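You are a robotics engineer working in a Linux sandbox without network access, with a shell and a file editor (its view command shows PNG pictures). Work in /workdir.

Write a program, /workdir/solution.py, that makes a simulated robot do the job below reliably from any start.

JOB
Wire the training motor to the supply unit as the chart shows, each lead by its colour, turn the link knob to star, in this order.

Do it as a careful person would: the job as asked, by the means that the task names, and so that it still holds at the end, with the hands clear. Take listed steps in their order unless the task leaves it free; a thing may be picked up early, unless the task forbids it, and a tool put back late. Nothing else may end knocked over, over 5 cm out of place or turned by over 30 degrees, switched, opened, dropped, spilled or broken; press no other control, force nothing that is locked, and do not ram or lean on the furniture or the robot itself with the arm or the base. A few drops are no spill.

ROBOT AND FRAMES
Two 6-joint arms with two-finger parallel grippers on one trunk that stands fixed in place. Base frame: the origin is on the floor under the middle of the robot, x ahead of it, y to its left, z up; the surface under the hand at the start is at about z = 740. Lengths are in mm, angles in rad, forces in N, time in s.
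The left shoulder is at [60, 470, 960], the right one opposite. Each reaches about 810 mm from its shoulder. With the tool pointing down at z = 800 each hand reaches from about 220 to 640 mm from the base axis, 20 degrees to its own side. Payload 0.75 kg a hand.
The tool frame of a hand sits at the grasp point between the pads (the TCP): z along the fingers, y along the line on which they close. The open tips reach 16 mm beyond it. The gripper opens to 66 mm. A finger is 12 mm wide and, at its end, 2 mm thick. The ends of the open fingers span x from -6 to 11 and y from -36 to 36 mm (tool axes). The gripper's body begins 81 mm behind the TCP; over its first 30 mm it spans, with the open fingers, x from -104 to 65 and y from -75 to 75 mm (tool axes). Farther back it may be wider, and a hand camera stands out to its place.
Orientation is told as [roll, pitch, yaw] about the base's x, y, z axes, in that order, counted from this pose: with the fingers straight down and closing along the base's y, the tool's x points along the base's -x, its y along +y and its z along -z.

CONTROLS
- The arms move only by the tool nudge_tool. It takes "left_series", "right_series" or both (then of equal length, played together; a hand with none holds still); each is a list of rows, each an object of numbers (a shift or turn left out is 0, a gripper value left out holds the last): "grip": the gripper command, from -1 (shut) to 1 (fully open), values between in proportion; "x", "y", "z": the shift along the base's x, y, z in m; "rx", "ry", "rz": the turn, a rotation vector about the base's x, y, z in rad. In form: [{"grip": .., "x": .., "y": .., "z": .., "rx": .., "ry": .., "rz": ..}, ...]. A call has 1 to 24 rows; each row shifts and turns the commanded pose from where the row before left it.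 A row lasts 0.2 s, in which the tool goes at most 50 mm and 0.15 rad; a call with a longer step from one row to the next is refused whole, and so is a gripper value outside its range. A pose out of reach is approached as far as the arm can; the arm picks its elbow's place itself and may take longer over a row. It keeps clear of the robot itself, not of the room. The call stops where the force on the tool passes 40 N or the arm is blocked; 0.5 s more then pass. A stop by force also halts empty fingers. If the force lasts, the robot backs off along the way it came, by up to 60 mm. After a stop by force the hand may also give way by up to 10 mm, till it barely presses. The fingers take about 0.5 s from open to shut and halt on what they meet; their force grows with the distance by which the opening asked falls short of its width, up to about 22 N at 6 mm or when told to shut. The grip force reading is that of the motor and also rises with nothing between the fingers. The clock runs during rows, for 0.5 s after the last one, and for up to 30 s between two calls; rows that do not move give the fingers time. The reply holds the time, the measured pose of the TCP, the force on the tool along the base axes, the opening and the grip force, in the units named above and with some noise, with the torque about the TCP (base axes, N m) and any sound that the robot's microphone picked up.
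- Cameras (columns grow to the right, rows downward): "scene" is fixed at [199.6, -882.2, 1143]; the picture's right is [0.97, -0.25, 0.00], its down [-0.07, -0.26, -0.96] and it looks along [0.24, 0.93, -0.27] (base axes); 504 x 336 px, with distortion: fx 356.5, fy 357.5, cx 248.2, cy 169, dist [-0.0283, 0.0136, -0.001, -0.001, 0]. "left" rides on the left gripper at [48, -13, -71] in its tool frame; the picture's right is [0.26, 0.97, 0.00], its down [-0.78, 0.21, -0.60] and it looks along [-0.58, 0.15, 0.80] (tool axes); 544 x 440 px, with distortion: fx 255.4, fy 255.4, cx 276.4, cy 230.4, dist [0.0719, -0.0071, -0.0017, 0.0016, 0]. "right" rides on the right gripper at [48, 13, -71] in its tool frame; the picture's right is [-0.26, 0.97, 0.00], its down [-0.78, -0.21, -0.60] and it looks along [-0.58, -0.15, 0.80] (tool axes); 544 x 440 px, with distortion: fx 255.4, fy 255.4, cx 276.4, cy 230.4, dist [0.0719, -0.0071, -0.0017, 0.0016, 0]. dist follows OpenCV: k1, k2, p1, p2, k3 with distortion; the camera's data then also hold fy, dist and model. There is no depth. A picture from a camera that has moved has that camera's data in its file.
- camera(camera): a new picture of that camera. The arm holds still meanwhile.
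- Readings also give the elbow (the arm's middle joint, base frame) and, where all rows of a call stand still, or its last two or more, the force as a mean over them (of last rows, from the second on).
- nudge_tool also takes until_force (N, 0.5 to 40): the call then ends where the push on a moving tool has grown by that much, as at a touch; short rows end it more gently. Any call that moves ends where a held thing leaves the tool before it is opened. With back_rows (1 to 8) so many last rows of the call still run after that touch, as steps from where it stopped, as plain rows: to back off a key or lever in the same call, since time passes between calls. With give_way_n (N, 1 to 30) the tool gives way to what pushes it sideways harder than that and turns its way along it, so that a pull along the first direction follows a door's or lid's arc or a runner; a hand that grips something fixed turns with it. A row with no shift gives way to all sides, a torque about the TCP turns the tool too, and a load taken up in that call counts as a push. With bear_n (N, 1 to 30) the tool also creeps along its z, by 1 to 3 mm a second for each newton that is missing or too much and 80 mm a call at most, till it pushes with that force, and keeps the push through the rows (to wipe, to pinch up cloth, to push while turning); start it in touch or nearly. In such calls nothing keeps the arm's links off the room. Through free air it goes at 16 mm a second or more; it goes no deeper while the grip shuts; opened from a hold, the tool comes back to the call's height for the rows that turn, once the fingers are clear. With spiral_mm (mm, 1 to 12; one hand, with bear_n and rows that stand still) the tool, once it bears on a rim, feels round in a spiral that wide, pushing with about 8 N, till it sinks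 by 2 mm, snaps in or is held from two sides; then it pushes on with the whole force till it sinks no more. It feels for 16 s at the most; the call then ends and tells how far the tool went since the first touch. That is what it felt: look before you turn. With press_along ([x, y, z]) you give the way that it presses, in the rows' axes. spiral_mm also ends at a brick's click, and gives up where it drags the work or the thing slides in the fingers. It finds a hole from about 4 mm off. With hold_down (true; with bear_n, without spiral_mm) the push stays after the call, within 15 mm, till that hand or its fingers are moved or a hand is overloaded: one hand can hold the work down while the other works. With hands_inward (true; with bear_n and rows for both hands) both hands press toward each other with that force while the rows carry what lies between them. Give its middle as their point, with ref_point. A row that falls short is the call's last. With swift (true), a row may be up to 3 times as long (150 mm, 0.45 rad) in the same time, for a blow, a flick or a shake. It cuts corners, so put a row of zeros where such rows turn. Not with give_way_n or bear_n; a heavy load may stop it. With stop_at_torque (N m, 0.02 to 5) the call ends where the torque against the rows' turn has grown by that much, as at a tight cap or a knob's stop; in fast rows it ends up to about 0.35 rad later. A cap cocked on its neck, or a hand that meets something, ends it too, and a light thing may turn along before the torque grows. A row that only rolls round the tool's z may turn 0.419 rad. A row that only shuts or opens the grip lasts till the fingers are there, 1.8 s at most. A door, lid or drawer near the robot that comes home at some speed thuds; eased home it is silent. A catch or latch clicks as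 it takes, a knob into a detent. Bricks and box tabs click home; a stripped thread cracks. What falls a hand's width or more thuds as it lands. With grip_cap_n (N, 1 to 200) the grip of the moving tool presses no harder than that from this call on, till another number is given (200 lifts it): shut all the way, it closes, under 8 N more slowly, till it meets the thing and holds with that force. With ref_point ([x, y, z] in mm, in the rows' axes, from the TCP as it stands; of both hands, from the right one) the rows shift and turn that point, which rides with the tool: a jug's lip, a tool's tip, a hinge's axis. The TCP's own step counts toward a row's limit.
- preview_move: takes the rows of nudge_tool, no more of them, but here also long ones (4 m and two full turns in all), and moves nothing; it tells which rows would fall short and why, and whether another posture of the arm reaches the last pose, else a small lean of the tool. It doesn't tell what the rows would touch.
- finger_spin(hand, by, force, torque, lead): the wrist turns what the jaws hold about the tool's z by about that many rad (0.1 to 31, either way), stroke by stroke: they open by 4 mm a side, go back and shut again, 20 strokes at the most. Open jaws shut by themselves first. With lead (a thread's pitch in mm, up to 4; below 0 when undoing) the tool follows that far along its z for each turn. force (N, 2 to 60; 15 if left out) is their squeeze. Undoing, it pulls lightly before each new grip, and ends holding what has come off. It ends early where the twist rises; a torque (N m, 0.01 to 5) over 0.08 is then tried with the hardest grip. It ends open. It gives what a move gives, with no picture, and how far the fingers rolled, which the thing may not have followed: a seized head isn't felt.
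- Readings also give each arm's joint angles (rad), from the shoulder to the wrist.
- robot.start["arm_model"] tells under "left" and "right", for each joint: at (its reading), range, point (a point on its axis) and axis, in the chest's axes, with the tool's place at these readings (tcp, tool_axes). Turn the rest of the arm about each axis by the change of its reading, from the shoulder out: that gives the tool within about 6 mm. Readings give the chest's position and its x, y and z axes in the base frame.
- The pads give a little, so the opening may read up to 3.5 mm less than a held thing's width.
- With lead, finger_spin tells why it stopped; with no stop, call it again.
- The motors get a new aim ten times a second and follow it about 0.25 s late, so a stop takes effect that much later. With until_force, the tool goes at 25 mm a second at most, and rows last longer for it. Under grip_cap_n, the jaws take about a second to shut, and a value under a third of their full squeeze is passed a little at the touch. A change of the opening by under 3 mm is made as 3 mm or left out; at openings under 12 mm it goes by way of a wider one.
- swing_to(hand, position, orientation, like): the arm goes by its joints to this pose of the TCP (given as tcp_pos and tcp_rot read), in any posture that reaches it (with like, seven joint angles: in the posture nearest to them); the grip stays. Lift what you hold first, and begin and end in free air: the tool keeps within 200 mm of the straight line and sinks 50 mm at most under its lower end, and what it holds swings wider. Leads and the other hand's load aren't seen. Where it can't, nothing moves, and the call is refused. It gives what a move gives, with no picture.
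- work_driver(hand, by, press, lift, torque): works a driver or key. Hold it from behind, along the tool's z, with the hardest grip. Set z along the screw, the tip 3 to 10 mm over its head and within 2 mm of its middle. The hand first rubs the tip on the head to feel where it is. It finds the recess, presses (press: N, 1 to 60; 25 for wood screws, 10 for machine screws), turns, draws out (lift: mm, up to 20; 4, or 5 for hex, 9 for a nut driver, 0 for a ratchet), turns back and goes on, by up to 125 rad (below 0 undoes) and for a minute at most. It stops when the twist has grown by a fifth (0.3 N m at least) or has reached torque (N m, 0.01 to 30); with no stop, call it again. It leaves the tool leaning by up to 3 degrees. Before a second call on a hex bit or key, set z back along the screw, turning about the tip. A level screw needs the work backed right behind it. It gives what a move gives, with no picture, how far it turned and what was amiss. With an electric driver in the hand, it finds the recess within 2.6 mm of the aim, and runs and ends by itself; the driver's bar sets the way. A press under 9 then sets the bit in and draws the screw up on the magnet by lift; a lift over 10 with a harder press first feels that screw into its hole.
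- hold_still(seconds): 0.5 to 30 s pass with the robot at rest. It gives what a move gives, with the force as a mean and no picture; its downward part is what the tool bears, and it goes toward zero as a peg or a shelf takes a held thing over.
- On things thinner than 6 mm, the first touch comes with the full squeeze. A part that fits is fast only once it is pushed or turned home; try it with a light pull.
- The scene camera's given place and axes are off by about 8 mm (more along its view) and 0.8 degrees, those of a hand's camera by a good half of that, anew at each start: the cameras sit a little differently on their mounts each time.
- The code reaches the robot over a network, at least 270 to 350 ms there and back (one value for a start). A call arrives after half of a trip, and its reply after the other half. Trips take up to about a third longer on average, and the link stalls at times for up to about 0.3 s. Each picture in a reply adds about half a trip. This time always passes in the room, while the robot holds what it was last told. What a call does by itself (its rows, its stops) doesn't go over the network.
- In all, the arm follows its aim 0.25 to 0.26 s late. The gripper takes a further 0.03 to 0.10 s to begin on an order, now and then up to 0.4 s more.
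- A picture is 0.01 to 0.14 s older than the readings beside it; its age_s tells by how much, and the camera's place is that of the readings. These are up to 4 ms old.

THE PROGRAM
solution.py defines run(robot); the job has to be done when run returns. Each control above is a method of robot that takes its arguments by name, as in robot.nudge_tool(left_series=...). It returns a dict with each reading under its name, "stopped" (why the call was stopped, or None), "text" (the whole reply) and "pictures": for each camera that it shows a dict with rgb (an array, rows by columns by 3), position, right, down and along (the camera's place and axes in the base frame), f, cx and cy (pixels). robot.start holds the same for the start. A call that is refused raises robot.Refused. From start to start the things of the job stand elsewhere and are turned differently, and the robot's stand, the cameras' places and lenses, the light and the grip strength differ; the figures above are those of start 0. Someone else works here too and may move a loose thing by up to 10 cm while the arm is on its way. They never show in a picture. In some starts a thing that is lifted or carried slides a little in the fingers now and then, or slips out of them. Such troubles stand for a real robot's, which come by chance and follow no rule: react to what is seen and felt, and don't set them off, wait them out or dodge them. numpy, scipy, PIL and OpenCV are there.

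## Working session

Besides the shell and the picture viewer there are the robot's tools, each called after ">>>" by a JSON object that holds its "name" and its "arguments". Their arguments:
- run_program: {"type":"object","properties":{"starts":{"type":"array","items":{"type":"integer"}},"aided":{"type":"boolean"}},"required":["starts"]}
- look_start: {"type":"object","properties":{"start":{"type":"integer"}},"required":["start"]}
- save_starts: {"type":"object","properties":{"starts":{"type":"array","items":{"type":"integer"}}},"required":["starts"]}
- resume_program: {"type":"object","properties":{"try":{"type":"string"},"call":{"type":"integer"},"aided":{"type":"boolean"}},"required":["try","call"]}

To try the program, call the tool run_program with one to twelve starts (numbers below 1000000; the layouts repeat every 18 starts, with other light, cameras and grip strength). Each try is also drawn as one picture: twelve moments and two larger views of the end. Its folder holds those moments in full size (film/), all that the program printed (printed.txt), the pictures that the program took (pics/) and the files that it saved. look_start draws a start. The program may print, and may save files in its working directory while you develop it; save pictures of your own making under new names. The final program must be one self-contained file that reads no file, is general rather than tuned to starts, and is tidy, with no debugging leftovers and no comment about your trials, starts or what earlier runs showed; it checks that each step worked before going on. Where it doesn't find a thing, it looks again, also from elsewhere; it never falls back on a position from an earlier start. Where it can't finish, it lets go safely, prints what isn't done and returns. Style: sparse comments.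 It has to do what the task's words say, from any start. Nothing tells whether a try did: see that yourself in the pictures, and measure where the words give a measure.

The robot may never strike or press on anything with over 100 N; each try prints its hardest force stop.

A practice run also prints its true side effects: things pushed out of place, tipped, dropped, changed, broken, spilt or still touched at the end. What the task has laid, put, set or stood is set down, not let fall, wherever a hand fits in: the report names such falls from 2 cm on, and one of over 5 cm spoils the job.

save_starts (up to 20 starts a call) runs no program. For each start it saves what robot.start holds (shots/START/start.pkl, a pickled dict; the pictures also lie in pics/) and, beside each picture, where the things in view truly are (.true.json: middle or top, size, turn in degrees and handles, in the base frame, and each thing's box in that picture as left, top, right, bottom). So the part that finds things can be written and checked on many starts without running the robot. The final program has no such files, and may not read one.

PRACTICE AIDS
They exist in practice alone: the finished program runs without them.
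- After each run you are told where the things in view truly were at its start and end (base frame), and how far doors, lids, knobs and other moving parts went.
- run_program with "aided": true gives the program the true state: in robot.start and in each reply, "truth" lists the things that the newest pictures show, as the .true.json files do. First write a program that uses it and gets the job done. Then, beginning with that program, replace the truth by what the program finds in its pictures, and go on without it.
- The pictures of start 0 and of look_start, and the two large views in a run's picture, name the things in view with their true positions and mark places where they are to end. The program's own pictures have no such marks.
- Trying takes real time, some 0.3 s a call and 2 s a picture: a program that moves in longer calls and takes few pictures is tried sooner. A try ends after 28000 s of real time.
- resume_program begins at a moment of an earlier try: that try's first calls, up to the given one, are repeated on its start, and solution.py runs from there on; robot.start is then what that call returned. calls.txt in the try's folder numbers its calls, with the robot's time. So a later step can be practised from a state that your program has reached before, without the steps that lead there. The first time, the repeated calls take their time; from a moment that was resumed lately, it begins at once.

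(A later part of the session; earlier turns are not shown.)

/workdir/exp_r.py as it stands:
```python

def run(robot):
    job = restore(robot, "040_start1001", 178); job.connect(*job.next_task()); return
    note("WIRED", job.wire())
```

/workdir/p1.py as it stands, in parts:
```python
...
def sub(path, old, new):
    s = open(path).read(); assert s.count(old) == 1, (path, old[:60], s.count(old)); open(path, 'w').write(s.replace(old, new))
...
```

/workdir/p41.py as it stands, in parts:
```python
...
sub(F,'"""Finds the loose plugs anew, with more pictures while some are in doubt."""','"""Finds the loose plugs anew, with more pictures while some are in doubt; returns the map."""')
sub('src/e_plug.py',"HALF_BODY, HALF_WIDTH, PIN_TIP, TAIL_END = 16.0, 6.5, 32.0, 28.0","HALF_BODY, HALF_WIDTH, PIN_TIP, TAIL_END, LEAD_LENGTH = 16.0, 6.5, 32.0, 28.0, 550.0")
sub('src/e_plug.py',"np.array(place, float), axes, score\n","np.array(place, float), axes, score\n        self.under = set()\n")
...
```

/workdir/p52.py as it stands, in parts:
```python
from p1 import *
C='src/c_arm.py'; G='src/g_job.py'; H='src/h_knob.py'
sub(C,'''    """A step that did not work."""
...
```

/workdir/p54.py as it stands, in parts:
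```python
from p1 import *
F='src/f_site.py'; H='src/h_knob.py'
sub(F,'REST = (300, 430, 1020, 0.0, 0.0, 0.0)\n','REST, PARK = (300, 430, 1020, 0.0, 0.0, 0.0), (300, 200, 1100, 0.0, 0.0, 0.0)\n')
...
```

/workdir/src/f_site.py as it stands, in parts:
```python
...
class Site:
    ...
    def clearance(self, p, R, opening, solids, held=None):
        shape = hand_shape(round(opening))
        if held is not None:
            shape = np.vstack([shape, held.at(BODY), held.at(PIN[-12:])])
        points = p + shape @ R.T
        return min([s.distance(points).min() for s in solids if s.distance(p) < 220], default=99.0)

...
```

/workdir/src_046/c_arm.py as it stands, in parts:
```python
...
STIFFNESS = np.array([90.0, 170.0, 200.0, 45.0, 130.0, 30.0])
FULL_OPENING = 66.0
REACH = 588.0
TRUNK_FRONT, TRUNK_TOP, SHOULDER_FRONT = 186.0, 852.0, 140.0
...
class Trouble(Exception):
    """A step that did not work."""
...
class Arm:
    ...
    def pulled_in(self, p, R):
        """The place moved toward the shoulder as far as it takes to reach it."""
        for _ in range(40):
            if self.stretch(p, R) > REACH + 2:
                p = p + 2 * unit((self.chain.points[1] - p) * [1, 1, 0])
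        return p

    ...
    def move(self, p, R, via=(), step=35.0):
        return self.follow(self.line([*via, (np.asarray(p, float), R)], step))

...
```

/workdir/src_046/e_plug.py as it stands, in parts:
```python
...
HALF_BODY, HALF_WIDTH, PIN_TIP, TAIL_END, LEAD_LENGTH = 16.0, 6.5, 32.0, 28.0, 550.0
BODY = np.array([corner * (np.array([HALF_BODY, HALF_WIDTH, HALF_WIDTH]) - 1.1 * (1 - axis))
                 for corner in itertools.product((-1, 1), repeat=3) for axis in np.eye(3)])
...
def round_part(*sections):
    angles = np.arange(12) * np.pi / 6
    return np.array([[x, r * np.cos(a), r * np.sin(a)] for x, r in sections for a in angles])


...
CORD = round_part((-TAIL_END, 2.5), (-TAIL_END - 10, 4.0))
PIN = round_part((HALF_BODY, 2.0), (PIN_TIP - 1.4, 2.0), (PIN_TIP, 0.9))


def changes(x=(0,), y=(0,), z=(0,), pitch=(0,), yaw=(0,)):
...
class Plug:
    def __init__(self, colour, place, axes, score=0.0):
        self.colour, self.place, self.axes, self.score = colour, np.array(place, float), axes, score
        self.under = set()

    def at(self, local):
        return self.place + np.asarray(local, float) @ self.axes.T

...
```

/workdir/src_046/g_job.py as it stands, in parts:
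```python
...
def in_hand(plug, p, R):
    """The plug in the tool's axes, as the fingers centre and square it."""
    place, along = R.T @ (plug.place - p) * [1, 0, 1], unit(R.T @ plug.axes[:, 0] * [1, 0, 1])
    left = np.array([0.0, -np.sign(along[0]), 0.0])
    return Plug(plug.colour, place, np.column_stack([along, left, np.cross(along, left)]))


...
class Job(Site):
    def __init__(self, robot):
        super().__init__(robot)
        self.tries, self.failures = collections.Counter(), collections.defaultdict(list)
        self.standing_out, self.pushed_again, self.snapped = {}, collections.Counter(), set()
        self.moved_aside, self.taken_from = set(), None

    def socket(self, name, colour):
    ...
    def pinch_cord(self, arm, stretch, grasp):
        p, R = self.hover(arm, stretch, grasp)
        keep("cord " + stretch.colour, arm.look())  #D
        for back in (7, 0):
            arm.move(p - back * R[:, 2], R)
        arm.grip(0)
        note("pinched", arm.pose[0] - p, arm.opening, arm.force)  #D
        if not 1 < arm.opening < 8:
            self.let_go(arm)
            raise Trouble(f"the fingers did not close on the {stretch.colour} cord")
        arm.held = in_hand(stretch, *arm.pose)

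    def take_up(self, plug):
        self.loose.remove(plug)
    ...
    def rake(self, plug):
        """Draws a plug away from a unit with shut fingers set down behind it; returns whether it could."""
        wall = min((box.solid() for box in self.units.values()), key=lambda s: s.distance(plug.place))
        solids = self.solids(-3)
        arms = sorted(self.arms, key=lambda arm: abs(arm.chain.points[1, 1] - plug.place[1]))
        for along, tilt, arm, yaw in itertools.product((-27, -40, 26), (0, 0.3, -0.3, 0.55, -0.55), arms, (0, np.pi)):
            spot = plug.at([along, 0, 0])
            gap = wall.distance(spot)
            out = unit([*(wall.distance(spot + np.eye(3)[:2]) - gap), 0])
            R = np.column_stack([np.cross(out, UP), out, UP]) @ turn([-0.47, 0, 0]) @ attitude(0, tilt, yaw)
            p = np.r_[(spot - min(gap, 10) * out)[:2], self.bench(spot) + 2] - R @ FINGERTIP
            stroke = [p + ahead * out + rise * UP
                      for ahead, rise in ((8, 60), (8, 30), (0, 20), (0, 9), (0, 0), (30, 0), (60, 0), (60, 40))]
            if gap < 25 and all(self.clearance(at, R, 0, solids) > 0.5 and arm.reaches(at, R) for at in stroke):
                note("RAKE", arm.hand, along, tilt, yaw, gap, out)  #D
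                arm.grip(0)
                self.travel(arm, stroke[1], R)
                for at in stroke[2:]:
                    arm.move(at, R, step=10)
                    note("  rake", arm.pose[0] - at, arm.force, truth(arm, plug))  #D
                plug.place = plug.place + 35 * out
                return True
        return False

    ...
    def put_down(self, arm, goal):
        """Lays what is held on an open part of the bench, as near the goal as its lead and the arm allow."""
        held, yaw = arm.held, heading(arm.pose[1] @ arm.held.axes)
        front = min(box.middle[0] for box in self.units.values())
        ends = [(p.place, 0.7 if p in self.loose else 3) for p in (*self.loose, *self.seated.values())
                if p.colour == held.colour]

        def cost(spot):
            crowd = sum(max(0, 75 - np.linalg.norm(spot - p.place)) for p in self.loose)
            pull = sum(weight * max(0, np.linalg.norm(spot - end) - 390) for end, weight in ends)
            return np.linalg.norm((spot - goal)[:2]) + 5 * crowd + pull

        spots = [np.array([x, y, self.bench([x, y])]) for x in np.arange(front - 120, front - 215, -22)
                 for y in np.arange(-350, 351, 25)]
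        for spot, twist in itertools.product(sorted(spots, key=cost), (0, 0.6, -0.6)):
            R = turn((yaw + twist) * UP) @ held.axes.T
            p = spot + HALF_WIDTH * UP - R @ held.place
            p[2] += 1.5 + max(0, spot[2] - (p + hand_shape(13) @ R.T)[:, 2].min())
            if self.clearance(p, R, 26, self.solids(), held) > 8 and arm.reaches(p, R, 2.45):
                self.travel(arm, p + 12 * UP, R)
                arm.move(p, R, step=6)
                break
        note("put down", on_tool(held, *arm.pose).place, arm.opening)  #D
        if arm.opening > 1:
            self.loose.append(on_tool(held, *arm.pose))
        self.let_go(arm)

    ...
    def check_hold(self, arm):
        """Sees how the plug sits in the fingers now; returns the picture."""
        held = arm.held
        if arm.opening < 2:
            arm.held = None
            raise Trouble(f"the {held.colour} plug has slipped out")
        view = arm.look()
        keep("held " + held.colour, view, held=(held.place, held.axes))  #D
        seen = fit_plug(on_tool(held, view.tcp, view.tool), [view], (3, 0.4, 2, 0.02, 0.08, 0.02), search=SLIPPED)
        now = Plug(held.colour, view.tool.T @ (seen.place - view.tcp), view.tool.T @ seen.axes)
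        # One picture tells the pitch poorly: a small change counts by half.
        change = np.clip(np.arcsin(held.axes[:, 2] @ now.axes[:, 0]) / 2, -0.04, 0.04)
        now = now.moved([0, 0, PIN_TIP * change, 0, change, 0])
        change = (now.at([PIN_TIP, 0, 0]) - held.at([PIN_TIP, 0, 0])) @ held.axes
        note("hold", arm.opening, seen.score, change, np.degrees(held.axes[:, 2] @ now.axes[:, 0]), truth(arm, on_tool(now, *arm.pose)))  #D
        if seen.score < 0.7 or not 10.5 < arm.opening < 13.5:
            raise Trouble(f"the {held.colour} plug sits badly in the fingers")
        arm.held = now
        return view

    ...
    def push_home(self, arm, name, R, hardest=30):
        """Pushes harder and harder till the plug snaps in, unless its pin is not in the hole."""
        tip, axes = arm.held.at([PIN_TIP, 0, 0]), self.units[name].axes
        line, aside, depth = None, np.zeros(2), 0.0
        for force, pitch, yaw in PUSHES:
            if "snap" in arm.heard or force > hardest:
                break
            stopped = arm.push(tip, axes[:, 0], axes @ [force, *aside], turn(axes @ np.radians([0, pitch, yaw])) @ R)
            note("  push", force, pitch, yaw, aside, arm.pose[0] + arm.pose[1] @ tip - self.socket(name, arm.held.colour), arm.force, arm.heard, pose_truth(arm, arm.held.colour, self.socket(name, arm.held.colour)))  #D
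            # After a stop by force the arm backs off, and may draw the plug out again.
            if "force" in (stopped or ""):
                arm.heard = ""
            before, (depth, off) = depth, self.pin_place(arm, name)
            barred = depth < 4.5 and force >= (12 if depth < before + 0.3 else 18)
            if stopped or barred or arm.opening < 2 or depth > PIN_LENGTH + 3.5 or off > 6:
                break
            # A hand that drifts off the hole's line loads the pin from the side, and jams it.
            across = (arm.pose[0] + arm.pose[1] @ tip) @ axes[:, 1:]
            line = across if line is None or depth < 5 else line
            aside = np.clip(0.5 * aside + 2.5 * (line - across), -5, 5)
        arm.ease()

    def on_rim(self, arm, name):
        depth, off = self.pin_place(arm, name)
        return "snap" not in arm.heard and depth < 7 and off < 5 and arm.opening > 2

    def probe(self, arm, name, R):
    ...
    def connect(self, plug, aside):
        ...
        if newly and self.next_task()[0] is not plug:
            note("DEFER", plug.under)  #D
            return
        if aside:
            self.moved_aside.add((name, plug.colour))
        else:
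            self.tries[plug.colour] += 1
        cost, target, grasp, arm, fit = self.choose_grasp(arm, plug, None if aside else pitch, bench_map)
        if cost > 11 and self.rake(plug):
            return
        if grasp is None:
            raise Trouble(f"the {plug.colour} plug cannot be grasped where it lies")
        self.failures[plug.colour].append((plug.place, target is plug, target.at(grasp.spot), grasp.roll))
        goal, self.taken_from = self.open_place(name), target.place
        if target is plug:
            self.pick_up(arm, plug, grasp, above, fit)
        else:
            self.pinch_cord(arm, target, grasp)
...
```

```bash
cd /workdir && cat src/a_base.py; ls runs | tail -30
```

```text
"""Wire the training motor to the supply unit as the chart shows, then turn the link knob to star."""
import collections
import contextlib
import functools
import itertools

import cv2
import numpy as np
from scipy import ndimage, sparse
from scipy.optimize import least_squares
from scipy.sparse.linalg import spsolve
from scipy.spatial.transform import Rotation

HANDS = ("left", "right")
JOINTS = [0, 1, 3, 4, 5, 6]
UP = np.array([0.0, 0.0, 1.0])
BENCH = 740.0
TOOL_DOWN = np.diag([-1.0, 1.0, -1.0])
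# A finger's cross-sections: z, least and greatest x, inner and outer y beyond half the opening.
FINGER = [(16, -2.5, 7, 0.3, 2.3), (0, -9, 10, 2.0, 8.7), (-20, -18, 14, 4.0, 17.7), (-38, -26, 22, 5.5, 29),
          (-68, -34, 27, 5.5, 30)]


def unit(v):
    v = np.asarray(v, float)
    return v / np.linalg.norm(v, axis=-1, keepdims=True)


def turn(vector):
    return Rotation.from_rotvec(vector).as_matrix()


def turn_between(a, b):
    return Rotation.from_matrix(b @ a.T).as_rotvec()


def attitude(roll=0.0, pitch=0.0, yaw=0.0):
    return Rotation.from_euler("xyz", [roll, pitch, yaw]).as_matrix() @ TOOL_DOWN


def heading(axes):
    return np.arctan2(axes[1, 0], axes[0, 0])


def lattice(*axes):
    return np.array(list(itertools.product(*axes)), float)


def skew(v):
    return np.cross(np.eye(3), v[..., None, :])


def finger_corners(opening, side):
    """The corners of a finger's cross-sections, in the tool's axes."""
    return np.array([[x, side * (opening / 2 + y), z] for z, front, back, inner, outer in FINGER
                     for x in (front, back) for y in (inner, outer)])


class Chain:
    """An arm's kinematics, with the errors of its joint readings and of its camera's mount."""

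    def __init__(self, start, hand):
        model = start["arm_model"][hand]
        chest = np.array(start["chest position"], float)
        self.at = np.array(model["at"])[JOINTS]
        self.limits = np.array(model["range"])[JOINTS]
        self.points = np.array(model["point"])[JOINTS] + chest
        self.axes = unit(np.array(model["axis"])[JOINTS])
        self.tcp = np.array(model["tcp"]) + chest
        self.tool = Rotation.from_matrix(np.array(model["tool_axes"]).T).as_matrix()
        place, axes = camera_pose(start["pictures"][hand])
        self.mount = self.tool.T @ (place - self.tcp), self.tool.T @ axes
        self.error = np.zeros(12)
        self.tint = np.zeros(2)

    def links(self, q):
        R, t, points, axes = np.eye(3), np.zeros(3), [], []
        for point, axis, step in zip(self.points, self.axes, turn(self.axes * (q - self.at)[:, None])):
            points.append(R @ point + t)
            axes.append(R @ axis)
            t = t + R @ (point - step @ point)
            R = R @ step
        return R @ self.tcp + t, R @ self.tool, np.array(points), np.array(axes)

    def pose(self, q):
        return self.links(q)[:2]

    def true_pose(self, q):
        return self.pose(q + self.error[:6])

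    def solve(self, p, R, q):
        """The joints near q for this pose, or None where it is out of reach."""
        q = np.array(q, float)
        for _ in range(40):
            p0, R0, points, axes = self.links(q)
            miss = np.r_[p - p0, 200 * turn_between(R0, R)]
            if np.linalg.norm(miss) < 0.005:
                return q
            J = np.r_[np.cross(axes, p0 - points).T, 200 * axes.T]
            step = np.linalg.solve(J.T @ J + 4 * np.eye(6), J.T @ miss)
            q += step * min(1.0, 0.4 / np.abs(step).max())
        return None

    def camera(self, q):
        p, R = self.true_pose(q)
        return p + R @ (self.mount[0] + self.error[6:9]), R @ turn(self.error[9:]) @ self.mount[1]

    def camera_slopes(self, q):
        """How the camera's place and turn change with each of the twelve errors."""
        _, R, points, axes = self.links(q + self.error[:6])
        place, none = self.camera(q)[0], np.zeros((3, 3))
        return np.block([[np.cross(axes, place - points).T, R, none], [axes.T, none, R]])


def camera_pose(picture):
    axes = np.column_stack([picture[k] for k in ("right", "down", "along")])
    return np.array(picture["position"], float), Rotation.from_matrix(axes).as_matrix()


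class View:
    """A hand camera's picture with the joints at which it was taken."""

    def __init__(self, picture, chain, q, opening):
        self.rgb, self.chain, self.opening = picture["rgb"], chain, opening
        self.f = np.array([picture["f"], picture.get("fy", picture["f"])])
        self.centre = np.array([picture["cx"], picture["cy"]])
        self.dist = np.array(picture.get("dist", np.zeros(5)), float)
        place, axes = camera_pose(picture)
        R = axes @ chain.mount[1].T
        exact = chain.solve(place - R @ chain.mount[0], R, q)
        self.q = q if exact is None else exact
        self.update()

    def update(self):
        self.place, self.axes = self.chain.camera(self.q)
        self.tcp, self.tool = self.chain.true_pose(self.q)
        self.finger_distance = self.measure_fingers()

    def project(self, points):
        local = (np.asarray(points, float) - self.place) @ self.axes
        depth = np.maximum(local[..., 2], np.hypot(local[..., 0], local[..., 1]) / 2.5)
        x, y = local[..., 0] / depth, local[..., 1] / depth
        r2 = x * x + y * y
        k1, k2, p1, p2, k3 = self.dist
        s = 1 + r2 * (k1 + r2 * (k2 + r2 * k3))
        bent = np.stack([x * s + 2 * p1 * x * y + p2 * (r2 + 2 * x * x),
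                         y * s + 2 * p2 * x * y + p1 * (r2 + 2 * y * y)], -1)
        return bent * self.f + self.centre

    def straighten(self, pixels):
        K = np.array([[self.f[0], 0, self.centre[0]], [0, self.f[1], self.centre[1]], [0, 0, 1]])
        pixels = np.asarray(pixels, float).reshape(-1, 1, 2)
        return cv2.undistortPointsIter(pixels, K, self.dist, None, None, (3, 20, 1e-8))[:, 0]

    def sample(self, image, points):
        pixels = self.project(points).astype(np.float32)
        flat = pixels.reshape(-1, pixels.shape[-2], 2)
        values = cv2.remap(image, flat[..., 0], flat[..., 1], cv2.INTER_LINEAR)
        return values.reshape(pixels.shape[:-1] + image.shape[2:])

    def rays(self, straight):
        return unit(np.c_[straight, np.ones(len(straight))] @ self.axes.T)

    def shows(self, points, margin=3):
        """Which of the points are in the picture and clear of the fingers."""
        free = np.pad(~self.fingers(margin)[2:-2, 2:-2], 2).astype(np.float32)
        return self.sample(free, points) > 0.99

    def fingers(self, margin):
        """Where the fingers hide the scene."""
        return self.finger_distance <= margin

    def measure_fingers(self):
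        mask = np.zeros(self.rgb.shape[:2], np.uint8)
        for side in (1, -1):
            pixels = self.project(self.tcp + finger_corners(self.opening, side) @ self.tool.T)
            for k in range(0, len(pixels) - 4, 4):
                cv2.fillConvexPoly(mask, cv2.convexHull(np.round(pixels[k:k + 8]).astype(np.int32)), 1)
        return np.minimum(cv2.distanceTransform(1 - mask, cv2.DIST_L2, 3), 255).astype(np.uint8)
040_start1005
040_start1006
040_start1007
040_start1008
040_start1009
041_start1004
042_start1003
043_start1002
044_start1001
045_start1010
045_start1011
045_start1012
045_start1013
045_start1014
045_start1015
045_start1016
045_start1017
045_start1018
045_start1019
046_start1020
046_start1021
046_start1022
046_start1023
046_start1024
046_start1025
046_start1026
046_start1027
046_start1028
046_start1029
047_start1027
```

```bash
cd /workdir && grep -l "DRAW OUT" runs/*/log.txt; for f in $(grep -l "DRAW OUT" runs/*/log.txt); do echo $f; grep -A3 "DRAW OUT" $f | cut -c1-170 | head -30; done; cat runs/046_start1027/printed.txt
```

```text
runs/031_start22/log.txt
runs/032_start48/log.txt
runs/031_start22/log.txt
[419] DRAW OUT black 54 [ 351.25 -128.75  742.97]
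[425] view 28 cord black
[428] pinched [ 0.38  2.41 -0.55] 2.2 [-4.9 -4.6  3.3]
[430] put down [331.65  22.97 747.1 ] 2.2
runs/032_start48/log.txt
[534] DRAW OUT grey 176 [313.75  -2.5  743.03]
[538] view 160 cord grey
[541] pinched [-0.21 -1.01 -0.29] 2.3 [-3.4  4.6  9.5]
[543] put down [363.68 148.27 747.27] 2.3
--
[601] DRAW OUT blue 16 [377.5   13.75 743.03]
[605] view 187 cord blue
[608] pinched [ 2.73  0.71 -0.04] 2.3 [ 3.  -2.4  8.1]
[610] put down [362.92 172.11 749.44] 2.3
--
[668] DRAW OUT black 0 None
[668] TROUBLE the black lead cannot be grasped
[670] view 214 survey
[672] view 215 survey
--
[783] DRAW OUT blue 33 [332.5  200.   743.03]
[786] view 268 cord blue
[789] pinched [ 0.31 -0.13  0.18] 2.0 [-0.4  0.7  5.9]
[791] put down [362.97 200.63 747.54] 2.0
--
[849] DRAW OUT black 1 [403.75 106.25 743.03]
[853] view 295 cord black
[856] pinched [ 0.27  1.47 -0.09] 2.3 [ 2.7 -4.   8.8]
[858] put down [365.67 273.95 749.62] 2.3
Trying anew: the left hand has no clear way.
Trying anew: the black plug is not seen where it was.
Trying anew: the black plug is not seen where it was.
Trying anew: the fingers did not close on the black cord.
Trying anew: the fingers did not close on the black cord.
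Trying anew: the fingers did not close on the black cord.
Trying anew: the fingers did not close on the black cord.
Trying anew: the fingers did not close on the black cord.
Not done: the black lead is not home in the motor's socket.
Not done: the knob is not at star.
```

```bash
cd /workdir && grep -h "TROUBLE" runs/03[0-9]_*/log.txt runs/04[05]_*/log.txt | sed 's/.*TROUBLE//' | sed -E 's/(brown|black|grey|blue|green)/X/; s/(left|right)/H/' | sort | uniq -c | sort -rn; cat runs/046_*/printed.txt | sed -E 's/(brown|black|grey|blue|green)/X/; s/(left|right)/H/' | sort | uniq -c | sort -rn
```

```text
     11  the fingers do not get down beside the X plug
      7  the X plug is not seen where it was
      6  the X plug sits badly in the fingers
      4  the H hand met something on its way
      3  the fingers did not close on the X plug
      3  the X plug is not where it was
      3  Trouble('the fingers do not get down beside the X plug')
      3  Trouble('the X plug has moved')
      2  the X plug has moved
      2  Trouble('the fingers did not close on the X cord')
      1  the X plug cannot go in as it is held
      1  the X lead cannot be grasped
      1  the H arm cannot reach [413. -67. 777.]
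      1  the H arm cannot reach [411. -70. 776.]
      1  the H arm cannot reach [ 468. -106.  772.]
      1  something holds the X plug back
      1  Trouble('the fingers did not close on the X plug')
      1  Trouble('the X plug sits badly in the fingers')
      1  Trouble('the H hand met something on its way')
      9 Done: the motor is wired and the knob is at star.
      5 Trying anew: the fingers did not close on the X cord.
      2 Trying anew: the X plug is not seen where it was.
      1 Trying anew: the fingers do not get down beside the X plug.
      1 Trying anew: the H hand has no clear way.
      1 Not done: the knob is not at star.
      1 Not done: the X lead is not home in the motor's socket.
```

```bash
cd /workdir && cat pm.py; grep -n "camera" runs/046_start1027/calls.txt | awk 'NR>60' | head -120 | cut -c1-80 | tr '\n' ';' | cut -c1-5000; sed -n 1,80p devhead.py; cat devtail.py | head -80
```

```text
import sys,glob,cv2,numpy as np,re
run,cols,sc=sys.argv[1],int(sys.argv[2]),float(sys.argv[3]); ims=[]
P=sorted((f for f in glob.glob(f'runs/{run}/pics/*.png') if '/000_' not in f),key=lambda f:int(f.split('/')[-1].split('_')[0]))
C=[l.split()[0] for l in open(f'runs/{run}/calls.txt') if 'camera' in l]; assert len(P)==len(C),(len(P),len(C)); M=dict(zip(C,P))
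for n in sys.argv[4:]:
    f=glob.glob(f'runs/{run}/film/{n[1:]}_*.png')[0] if n[0]=='f' else M[n]
    im=cv2.resize(cv2.imread(f),(544,440)); cv2.putText(im,n+' '+f.split('_')[-1][:-4],(4,18),0,.7,(0,0,255),2); ims.append(cv2.resize(im,None,fx=sc,fy=sc,interpolation=cv2.INTER_AREA))
while len(ims)%cols: ims.append(0*ims[0])
cv2.imwrite('v/a.png',np.vstack([np.hstack(ims[k:k+cols]) for k in range(0,len(ims),cols)]))
215:215 411.2 s camera;217:217 413.7 s camera;219:219 424.4 s camera;222:222 429.9 s camera;231:231 444.5 s camera;247:247 470.6 s camera;250:250 476.2 s camera;263:263 500.9 s camera;266:266 508.1 s camera;275:275 523.0 s camera;292:292 547.5 s camera;297:297 555.9 s camera;318:318 587.8 s camera;341:341 624.0 s camera;344:344 628.4 s camera;352:352 641.8 s camera;368:368 666.7 s camera;370:370 669.5 s camera;372:372 672.4 s camera;374:374 675.1 s camera;376:376 677.7 s camera;379:379 683.2 s camera;381:381 686.0 s camera;383:383 688.9 s camera;385:385 691.5 s camera;387:387 694.0 s camera;389:389 703.8 s camera;391:391 707.0 s camera;393:393 709.8 s camera;395:395 713.5 s camera;398:398 720.2 s camera;400:400 723.4 s camera;402:402 726.1 s camera;404:404 729.9 s camera;406:406 739.9 s camera;408:408 742.8 s camera;410:410 745.5 s camera;412:412 748.8 s camera;415:415 755.2 s camera;417:417 758.3 s camera;419:419 761.0 s camera;421:421 764.5 s camera;423:423 776.5 s camera;426:426 782.0 s camera;439:439 804.5 s camera;451:451 827.8 s camera;454:454 832.3 s camera;463:463 846.3 s camera;479:479 871.5 s camera;481:481 874.5 s camera;483:483 877.8 s camera;485:485 880.5 s camera;487:487 883.4 s camera;489:489 886.0 s camera;491:491 888.5 s camera;494:494 893.9 s camera;496:496 896.7 s camera;498:498 899.6 s camera;500:500 902.1 s camera;502:502 904.6 s camera;504:504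 914.9 s camera;506:506 918.1 s camera;508:508 920.8 s camera;510:510 924.6 s camera;513:513 931.3 s camera;515:515 934.4 s camera;517:517 937.3 s camera;519:519 941.2 s camera;521:521 951.2 s camera;523:523 954.1 s camera;525:525 956.9 s camera;527:527 960.2 s camera;530:530 966.7 s camera;532:532 969.6 s camera;534:534 972.3 s camera;536:536 975.6 s camera;539:539 993.4 s camera;542:542 998.4 s camera;550:550 1012.5 s camera;570:570 1044.7 s camera;573:573 1049.6 s camera;581:581 1063.8 s camera;597:597 1088.6 s camera;599:599 1091.4 s camera;601:601 1094.4 s camera;603:603 1096.9 s camera;605:605 1099.4 s camera;608:608 1104.8 s camera;610:610 1107.6 s camera;612:612 1110.5 s camera;614:614 1113.0 s camera;616:616 1115.5 s camera;618:618 1122.5 s camera;620:620 1125.7 s camera;622:622 1128.5 s camera;624:624 1132.3 s camera;627:627 1139.1 s camera;629:629 1142.4 s camera;631:631 1145.1 s camera;633:633 1149.0 s camera;635:635 1156.4 s camera;637:637 1159.3 s camera;639:639 1162.1 s camera;641:641 1165.6 s camera;644:644 1172.0 s camera;646:646 1174.9 s camera;648:648 1177.7 s camera;650:650 1181.0 s camera;662:662 1215.7 s camera;664:664 1218.5 s camera;666:666 1221.4 s camera;668:668 1223.9 s camera;670:670 1226.5 s camera;673:673 1231.9 s camera;675:675 1234.6 s camera;677:677 1237.5 s camera;679:679 1240.0 s camera;681:681 1242.6 s camera;683:683 1249.6 s camera;685:685 1252.8 s camera;

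import pickle, time
LOG = dict(views=[], calls=[], notes=[])
_TXT = open("log.txt", "w"); _RGB = open("rgb.bin", "wb"); LOG["npics"] = 0
np.set_printoptions(precision=2, suppress=True, linewidth=220)
def note(*a):
    _TXT.write(f"[{len(LOG['calls'])}] " + " ".join(str(round(float(x), 2)) if isinstance(x, (float, np.floating)) else str(x) for x in a) + "\n"); _TXT.flush()
    if a[0] == "TROUBLE":
        LOG["troubles"] = LOG.get("troubles", 0) + 1
        if LOG["troubles"] > 9: raise RuntimeError("too many troubles")
    if LOG.get("break") == len(LOG["calls"]): LOG["break"] = None; raise Resumed
class Resumed(BaseException): pass
def keep(tag, view, **info):
    LOG["views"].append(dict(tag=tag, call=len(LOG["calls"]), rgb=LOG["npics"] - 1, f=view.f, centre=view.centre, dist=view.dist, q=view.q, opening=view.opening,
        hand="left" if view.chain.points[0][1] > 0 else "right", error=view.chain.error.copy(), **info))
    note("view", len(LOG["views"]) - 1, tag)
class Recorder:
    def __init__(self, robot):
        self.queue = []; self._r = robot; self.start = robot.start; self.Refused = robot.Refused; LOG["start"] = dict(robot.start)
    def __getattr__(self, name):
        f = getattr(self._r, name)
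        def g(**k):
            if self.queue:
                n, _, o = self.queue.pop(0); assert n == name, (n, name, len(LOG["calls"]))
            else: o = f(**k)
            rec = {a: b for a, b in o.items() if a != "pictures"}
            if name == "camera":
                h = k["camera"]; _RGB.write(np.ascontiguousarray(o["pictures"][h]["rgb"], np.uint8).tobytes()); _RGB.flush()
                rec["pictures"] = {h: {**o["pictures"][h], "rgb": LOG["npics"]}}; LOG["npics"] += 1
            LOG["calls"].append((name, k, pickle.dumps(rec)))
            if len(LOG["calls"]) % 60 == 0: dump()
            return o
        return g
def dump():
    pickle.dump(LOG, open("log.pkl", "wb"))
def truth(arm, plug):
    t = [np.array(x["centre"]) for x in arm.reply.get("truth", []) if x["name"] == plug.colour + " plug"]
    if not t: return ""
    c = plug.at([8, 0, 0]); t = min(t, key=lambda x: np.linalg.norm(x - c))
    return f"T{t.astype(int)} e{np.round(c - t, 1)}"
LOG["cands"] = []; LOG["states"] = {}
def state(job):
    P = lambda p: (p.colour, p.place.copy(), p.axes.copy(), p.score)
    LOG["states"][len(LOG["calls"])] = dict(arms=[dict(error=a.chain.error.copy(), tint=a.chain.tint, play=a.play.copy(), asked=a.asked, busy=a.busy, q=a.q.copy(), opening=a.opening) for a in job.arms],
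        units={n: (u.middle.copy(), u.yaw) for n, u in job.units.items()}, wiring=job.wiring, slope=job.slope.copy(), loose=[P(p) for p in job.loose], seated={k: P(p) for k, p in job.seated.items()},
        fails={c: list(v) for c, v in job.failures.items()}, tries=dict(job.tries), aside=set(job.moved_aside), under=[set(p.under) for p in job.loose], not_there=[P(p) for p in job.not_there], standing_out=dict(job.standing_out))
def restore(robot, run, upto):
    D = pickle.load(open(f"/workdir/runs/{run}/log.pkl", "rb")); call = max(c for c in D["states"] if c <= upto); S = D["states"][call]
    LOG["calls"][:] = D["calls"][:call]; D["calls"] = [(n, k, pickle.loads(o) if isinstance(o, bytes) else o) for n, k, o in D["calls"]]; robot.queue = D["calls"][call:upto]; LOG["states"] = {c: s for c, s in D["states"].items() if c <= upto}
    robot.start = LOG["start"] = D["start"]; LOG["truth"] = D["truth"]; job = Job(robot)
    for a, s in zip(job.arms, S["arms"]):
        a.chain.error, a.chain.tint, a.play, a.asked, a.busy, a.q, a.opening = (s[k] for k in ("error", "tint", "play", "asked", "busy", "q", "opening"))
    job.units = {n: Unit(n, *u) for n, u in S["units"].items()}; job.wiring, job.slope = S["wiring"], S["slope"]
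    job.loose = [Plug(*p) for p in S["loose"]]; job.seated = {k: Plug(*p) for k, p in S["seated"].items()}
    for p, u in zip(job.loose, S.get("under", [])): p.under = u
    job.failures.update(S.get("fails", {})); job.tries.update(S.get("tries", {})); job.not_there = [Plug(*p) for p in S.get("not_there", [])]; job.standing_out = S.get("standing_out", {}); job.moved_aside = S.get("aside", set()); job.snapped = set(job.seated)
    for _, _, o in robot.queue:
        for p in o.get("pictures", {}).values():
            if isinstance(p["rgb"], int): p["rgb"] = np.array(np.memmap(f"/workdir/runs/{run}/rgb.bin", np.uint8, "r").reshape(-1, 440, 544, 3)[p["rgb"]])
    return job
def replay(robot, run, upto):
    job = restore(robot, run, upto); LOG["break"] = upto
    try: job.connect(*job.next_task())
    except Resumed: pass
    return job
def pose_truth(arm, colour, near):
    P = [t for t in arm.reply.get("truth", []) if t["name"] == colour + " plug" and np.linalg.norm(t["centre"] - near) < 60]
    return " ".join(f"T{np.array(t['centre']).astype(int)} t{t['tilt']:.0f}" for t in P)
_run = run
def run(robot):
    robot = Recorder(robot)
    LOG["truth"] = robot.start.get("truth")
    try: _run(robot)
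    except Exception:
        import traceback; note("CRASH", traceback.format_exc()); print("CRASH")
    finally: dump()
```

```bash
cd /workdir && sed -n '650,661p' runs/046_start1027/calls.txt | cut -c1-120; awk '$4=="camera"{print $1}' runs/046_start1027/calls.txt | awk '$1>685' | tr '\n' ' '
```

```text
650 1181.0 s camera
651 1195.9 s nudge_tool
652 1199.0 s nudge_tool
653 1200.5 s nudge_tool
654 1201.9 s nudge_tool
655 1203.2 s nudge_tool
656 1206.1 s nudge_tool
657 1207.7 s nudge_tool
658 1209.0 s nudge_tool
659 1210.7 s nudge_tool
660 1213.9 s nudge_tool
661 1215.4 s nudge_tool
687 689 692 694 696 698 700 702 704 706 709 711 713 715 726 728 730 732 734 737 739 741 743 745 747 749 751 753 756 758 760 762 764 766 768 770 773 775 777 779 790 792 794 796 798 801 803 805 807 809 811 813 815 817 820 822 824 826 828 830 832 834 837 839 841 843 854 856 858 860 862 865 867 869 871 873 875 877 879 881 884 886 888 890 892 894 896 898 901 903 905 907 920 922 924 926 928 931 933 935 937 939 941 943 945 947 950 952 954 956 958 960 962 964 967 969 971 973 984 986 988 990 992 995 997 999 1001 1003 1005 1007 1009 1011 1014 1016 1018 1020 1022 1024 1026 1028 1031 1033 1035 1037 
```

```bash
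cd /workdir && cat > p60.py <<'EOF'
from p1 import *
sub('src/c_arm.py', "FULL_OPENING = 66.0\n", "FULL_OPENING, EMPTY = 66.0, 1.0\n")
sub('src/e_plug.py', "        self.under = set()\n", "        self.under, self.bulk = set(), BULK\n")
sub('src/e_plug.py', "PIN = round_part((HALF_BODY, 2.0), (PIN_TIP - 1.4, 2.0), (PIN_TIP, 0.9))\n",
    "PIN = round_part((HALF_BODY, 2.0), (PIN_TIP - 1.4, 2.0), (PIN_TIP, 0.9))\nBULK = np.vstack([BODY, PIN[-12:]])\n")
sub('src/f_site.py', "shape = np.vstack([shape, held.at(BODY), held.at(PIN[-12:])])", "shape = np.vstack([shape, held.at(held.bulk)])")
g = 'src/g_job.py'
sub(g, "        if not 1 < arm.opening < 8:\n", "        if not EMPTY < arm.opening < 8:\n")
sub(g, "        arm.held = in_hand(stretch, *arm.pose)\n",
    "        arm.held = in_hand(stretch, *arm.pose)\n        arm.held.bulk = np.zeros((1, 3))\n"
    "        arm.move(arm.pulled_in(p - 19 * R[:, 2], R), R, via=[(p - 10 * R[:, 2], R)])\n")
sub(g, "        if arm.opening > 1:\n            self.loose.append", "        if arm.opening > EMPTY:\n            self.loose.append")
sub(g, "        if arm.opening < 2:\n            arm.held = None\n            raise Trouble(f\"the {held.colour} plug has slipped out\")",
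    "        if arm.opening < EMPTY:\n            arm.held = None\n            raise Trouble(f\"the {held.colour} plug has slipped out\")")
sub(g, "barred or arm.opening < 2 or depth", "barred or arm.opening < 9 or depth")
sub(g, "off < 5 and arm.opening > 2\n", "off < 5 and arm.opening > 9\n")
sub(g, "            if arm.opening < 2:\n                arm.held = None\n            for goal", "            if arm.opening < EMPTY:\n                arm.held = None\n            for goal")
sub(g, "        if cost > 11 and self.rake(plug):\n", "        if cost > (8 if target is not plug and self.tries[plug.colour] % 2 else 11) and self.rake(plug):\n")
EOF
python p60.py && grep -n "TASK\|pinched\|TROUBLE\|grasp\|RAKE" runs/047_start1027/log.txt | cut -c1-200; grep -h "  push" runs/04[05]_*/log.txt | wc -l
```

```text
35:[62] TASK green supply left 15.0 [447.01 295.94 744.24] 
37:[64] grasp left 0.0 0.38 (True, array([-4. ,  0. , -2.8]), array([15.,  0.]), 26)
57:[89] TASK blue supply left 15.0 [527.32 237.91 744.23] 
59:[92] grasp left 0.0 inf None
60:[92] grasp left 0.0 3.44 (True, array([-4. ,  0. , -2.8]), array([0., 0.]), 26)
61:[92] grasp right 0.0 inf None
67:[105] TASK blue supply left 15.0 [391.86 199.06 747.76] 
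70:[108] grasp left 0.0 2.23 (True, array([-8. ,  0. , -2.8]), array([15.,  8.]), 26)
88:[131] TASK black supply left 15.0 [515.18 105.36 743.59] ASIDE
90:[134] grasp left 0.0 inf None
91:[134] grasp left 0.0 9.13 (array([503.93,  57.76, 740.58]), array([ 0,  0, -3]), array([20., 20.]), 20)
92:[134] grasp right 0.0 inf None
95:[141] pinched [ 3.05 -1.45  4.29] 6.6 [ 1.8 -0.7  0.2]
96:[141] TROUBLE Trouble('the left hand has no clear way')
1337
```

```bash
cd /workdir && grep -h "pinched" runs/*/log.txt | sed -E 's/.*pinched \[[^]]*\] ([0-9.]+).*/\1/' | sort -n | tr '\n' ' '; echo; sed -n 86,100p runs/047_start1027/log.txt | cut -c1-200; cat show.py
```

```text
0.0 0.0 1.5 1.8 1.9 2.0 2.0 2.0 2.1 2.1 2.2 2.2 2.2 2.3 2.3 2.3 2.3 2.3 2.4 2.4 2.4 2.4 2.4 2.4 2.5 2.6 2.6 2.7 2.8 2.8 3.3 3.6 4.6 6.6 
[128]   push 18 -0.7 0 [-2.11 -4.14] [16.11  0.08  1.01] [-22.6   7.6   2.4] snap T[522  40 788] t90
[131] SEATED supply blue T[522  40 788] t90
[131] TASK black supply left 15.0 [515.18 105.36 743.59] ASIDE
[134] view 36 above black
[134] grasp left 0.0 inf None
[134] grasp left 0.0 9.13 (array([503.93,  57.76, 740.58]), array([ 0,  0, -3]), array([20., 20.]), 20)
[134] grasp right 0.0 inf None
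[138] view 37 cord black
[141] STOP stopped in row 1 (left hand): the force on the tool passed its limit at 40 N (the readings are from after the stop); the commanded pose is now the measured one
[141] pinched [ 3.05 -1.45  4.29] 6.6 [ 1.8 -0.7  0.2]
[141] TROUBLE Trouble('the left hand has no clear way')
[141] recover [(6.6, True, 0, array([502.  ,  60.27, 756.72])), (66.0, False, 66.0, array([ 299.62, -426.22, 1028.52]))]
[143] recovered [(19.8, False, 20, array([495.41,  68.86, 790.79])), (66.0, False, 66.0, array([ 299.62, -426.22, 1028.52]))]
[146] view 38 survey
[148] view 39 survey
exec(open('dev.py').read())
D,V=load(sys.argv[1]); cols=int(sys.argv[2]); sc=float(sys.argv[3])
idx=[int(a) for a in sys.argv[4:]] or range(len(V))
ims=[]
for i in idx:
    im=bgr(V[i].rgb); cv2.putText(im,f'{i} {V[i].tag}',(4,16),0,.6,(0,0,255),2); ims.append(im)
cv2.imwrite('v/a.png',mont(ims,cols,sc))
```

```bash
cd /workdir && python show.py 047_start1027 2 1.2 36 37; for f in $(grep -lE "pinched \[[^]]*\] (3\.[36]|4\.6)" runs/*/log.txt); do echo $f; grep -B3 -A4 -E "pinched \[[^]]*\] (3\.[36]|4\.6)" $f | cut -c1-170; done
```

```text
runs/023_start14/log.txt
[193] grasp left inf None
[193] grasp right 9.2 (array([ 499.08, -244.6 ,  742.94]), array([ 0,  0, -3]), array([20., 10.]), 20)
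[196] view 43 cord brown
[199] pinched [-0.79  1.64  2.95] 3.3 [-8.5 -3.5  9.6]
[201] put down [ 366.76 -149.4   749.64] 3.1
[203] TASK grey motor right 15.0 [ 349.27 -439.96  747.23]
[206] view 44 above grey
[206] grasp right 0.38 (True, array([-4. ,  0. , -2.8]), array([15.,  0.]), 26)
runs/030_start22/log.txt
[266] grasp left 0.0 inf None
[266] grasp right 0.0 7.56 (array([ 418.79, -282.72,  742.19]), array([ 0,  0, -3]), array([0., 0.]), 20)
[269] view 59 cord black
[272] pinched [-0.2   1.02  2.43] 4.6 [-2.   0.5 13.5]
[274] put down [ 289.71 -274.28  748.56] 4.1
[276] TASK brown motor right 15.0 [ 414.85 -340.98  745.61] 
[279] view 60 above brown
[281] view 61 above brown
runs/038_start109/log.txt
[260] grasp left 0.0 inf None
[260] grasp right 0.0 8.42 (array([ 498.04, -215.44,  740.51]), array([ 0,  0, -3]), array([20., 10.]), 20)
[263] view 59 cord green
[266] pinched [-0.29  3.88  4.66] 3.6 [-8.4 -4.1  8.4]
[267] STOP stopped in row 11 (right hand): the force on the tool passed its limit at 40 N (the readings are from after the stop); the commanded pose is now the measured o
[267] TROUBLE the right hand met something on its way
[269] put down [ 417.68 -196.63  749.38] 5.2
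[271] TASK green motor right 15.0 [ 417.68 -196.63  749.38] 
```

View /workdir/v/a.png

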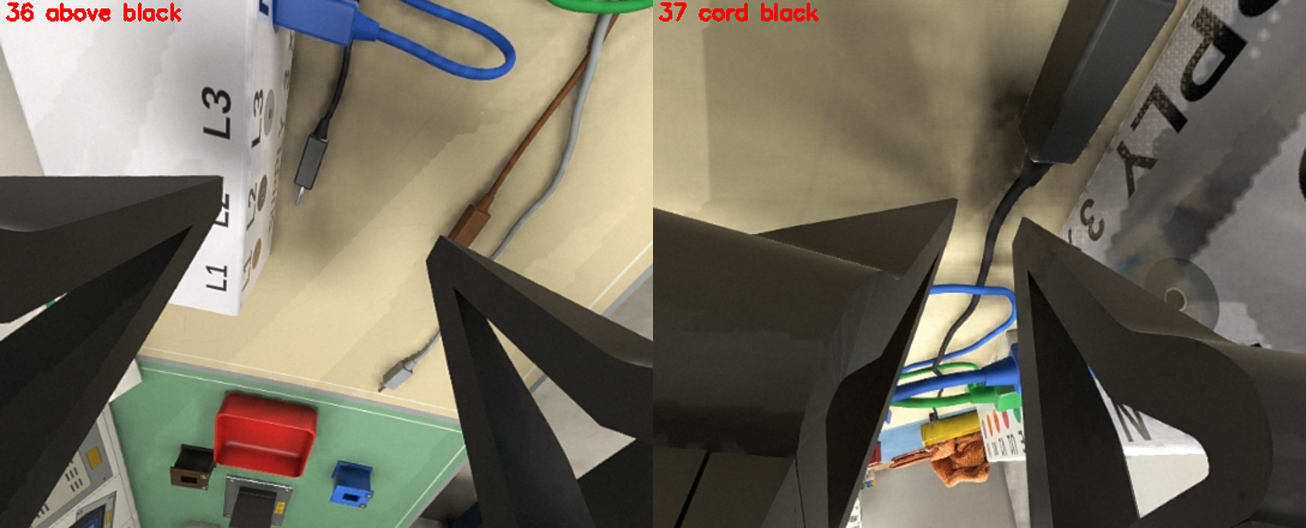

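```bash
cd /workdir && cat > p61.py <<'EOF'
from p1 import *
g = 'src/g_job.py'
sub(g, "        if not EMPTY < arm.opening < 8:\n", "        if not EMPTY < arm.opening < 5.5:\n")
sub(g, "        if cost > (8 if target is not plug and self.tries[plug.colour] % 2 else 11) and self.rake(plug):\n",
       "        if cost > (11 if target is plug else 8) + self.raked[plug.colour] and self.rake(plug):\n")
sub(g, "        self.moved_aside, self.taken_from = set(), None\n", "        self.moved_aside, self.raked, self.taken_from = set(), collections.Counter(), None\n")
sub(g, "                plug.place = plug.place + 35 * out\n", "                plug.place = plug.place + 35 * out\n                self.raked[plug.colour] += 1\n")
EOF
python p61.py && python mkexp.py 047_start1027 131 "job.connect(*job.next_task()); job.connect(*job.next_task()); job.connect(*job.next_task()); return" && tail -5 exp_r.py
```

```text
2156 lines

def run(robot):
    job = restore(robot, "047_start1027", 131); job.connect(*job.next_task()); job.connect(*job.next_task()); job.connect(*job.next_task()); return
    note("WIRED", job.wire())
```

>>> {"name": "resume_program", "arguments": {"try": "047_start1027", "call": 131, "aided": true}}

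```text
start 1027: the program ran to its end; ended at 338 s after 43 calls; force stops 0; side effects: none; picture: runs/048_start1027/film.png
truly, at the start (base frame, mm): brown lead middle [373.0, -125.0, 743.0]; brown plug middle [394.0, 135.0, 746.0], turned 27.0 degrees; brown plug middle [358.0, -387.0, 746.0], turned 156.0 degrees; black lead middle [493.0, -144.0, 745.0]; black plug middle [511.0, 116.0, 746.0], turned -91.0 degrees; black plug middle [478.0, -406.0, 746.0], turned 51.0 degrees; grey lead middle [372.0, 39.0, 744.0]; grey plug middle [391.0, 298.0, 746.0], turned 7.0 degrees; grey plug middle [381.0, -221.0, 747.0], turned -87.0 degrees; blue lead middle [489.0, -3.0, 743.0]; blue plug middle [522.0, 250.0, 746.0], turned 95.0 degrees; blue plug middle [431.0, -249.0, 746.0], turned 169.0 degrees; green lead middle [470.0, 47.0, 743.0]; green plug middle [441.0, 307.0, 746.0], turned 108.0 degrees; green plug middle [511.0, -212.0, 746.0], turned 63.0 degrees; link knob middle [582.0, -170.0, 830.0], turned to -45.0 degrees (shut -45.0, open 45.0)
truly, at the end (base frame, mm): brown lead middle [371.0, -126.0, 743.0]; brown plug middle [395.0, 133.0, 746.0], turned -6.0 degrees; brown plug middle [358.0, -387.0, 746.0], turned 155.0 degrees; black lead middle [487.0, -144.0, 744.0]; black plug middle [466.0, 110.0, 746.0], turned -179.0 degrees; black plug middle [478.0, -405.0, 746.0], turned 27.0 degrees; grey lead middle [381.0, 3.0, 754.0]; grey plug middle [522.0, 80.0, 788.0], turned -97.0 degrees; grey plug middle [381.0, -222.0, 747.0], turned -88.0 degrees; blue lead middle [466.0, -55.0, 752.0]; blue plug middle [522.0, 40.0, 788.0], turned -93.0 degrees; blue plug middle [412.0, -262.0, 746.0], turned -179.0 degrees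; green lead middle [431.0, -72.0, 754.0]; green plug middle [522.0, 0.0, 788.0], turned -90.0 degrees; green plug middle [523.0, -245.0, 746.0], turned 158.0 degrees; link knob middle [582.0, -170.0, 830.0], turned to -45.0 degrees (shut -45.0, open 45.0)
truly, parts that move: link knob turns from -45 (shut) to 45 (open) degrees: -45 at the start, -45 to -45 on the way, -45 at the end
```

```bash
cd /workdir && cat runs/048_start1027/log.txt | cut -c1-190 | grep -v "  push\|  in " | head -70
```

```text
[131] TASK black supply left 15.0 [515.18 105.36 743.59] ASIDE
[134] view 0 above black
[134] grasp left 0.0 inf None
[134] grasp left 0.0 9.63 (array([503.67,  57.77, 740.58]), array([ 0,  0, -3]), array([20., 20.]), 20)
[134] grasp right 0.0 inf None
[134] RAKE left 26 0 3.14 17.71 [-1.  0.  0.]
[138]   rake [ 0.1   0.05 -2.18] [-6.3  6.   3.7] T[511 115 746] e[ 3.  -2.3 -1.1]
[139]   rake [-0.09  0.72 -2.94] [-4.7  4.6  3.9] T[511 115 746] e[ 3.  -2.3 -1.1]
[140]   rake [ 2.46 -1.36  1.6 ] [-4.1  4.3  4.3] T[511 115 746] e[ 3.  -2.3 -1.1]
[141]   rake [1.2  0.39 1.19] [ 7.1 -5.8 -3.9] T[489 114 746] e[25.  -1.3 -1.1]
[142]   rake [0.52 1.25 1.98] [ 6.2 -5.7 -4.6] T[466 110 747] e[48.   2.7 -2.1]
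[143]   rake [-1.76 -1.38  0.26] [ 1.3 -2.7 -4.6] T[466 110 746] e[48.   2.7 -1.1]
[143] TASK grey supply left 15.0 [393.91 287.47 744.95] 
[147] view 1 above grey
[147] grasp left 0.0 0.38 (True, array([-4. ,  0. , -2.8]), array([15.,  0.]), 26)
[150] view 2 near grey
[150] near [391.53 287.89 743.8 ] 5.5 [0.36 0.64] 0.98 0.97 T[390 297 746] e[ 4.2 -1.6 -2.1]
[154]   down [-0.35 -0.33 -0.3 ] [-5.7  2.7  2.8]
[155] shut 11.8 [-2.81  0.   14.11] 15.06 T[390 297 746] e[ 4.9 -1.8 -2.1]
[158] view 3 held grey
[158] hold 11.8 0.98 [ 0.45 -0.27  1.86] 0.68 T[486  78 778] e[ 3.7 -3.1 -0.8]
[158] ring [ 0.    0.24 -0.11] roll -3.0 540.32
[171] SEATED supply grey T[522  80 788] t90
[171] TASK brown supply left 15.0 [397.25 124.96 746.13] ASIDE
[174] view 4 above brown
[174] DEFER {'grey'}
```

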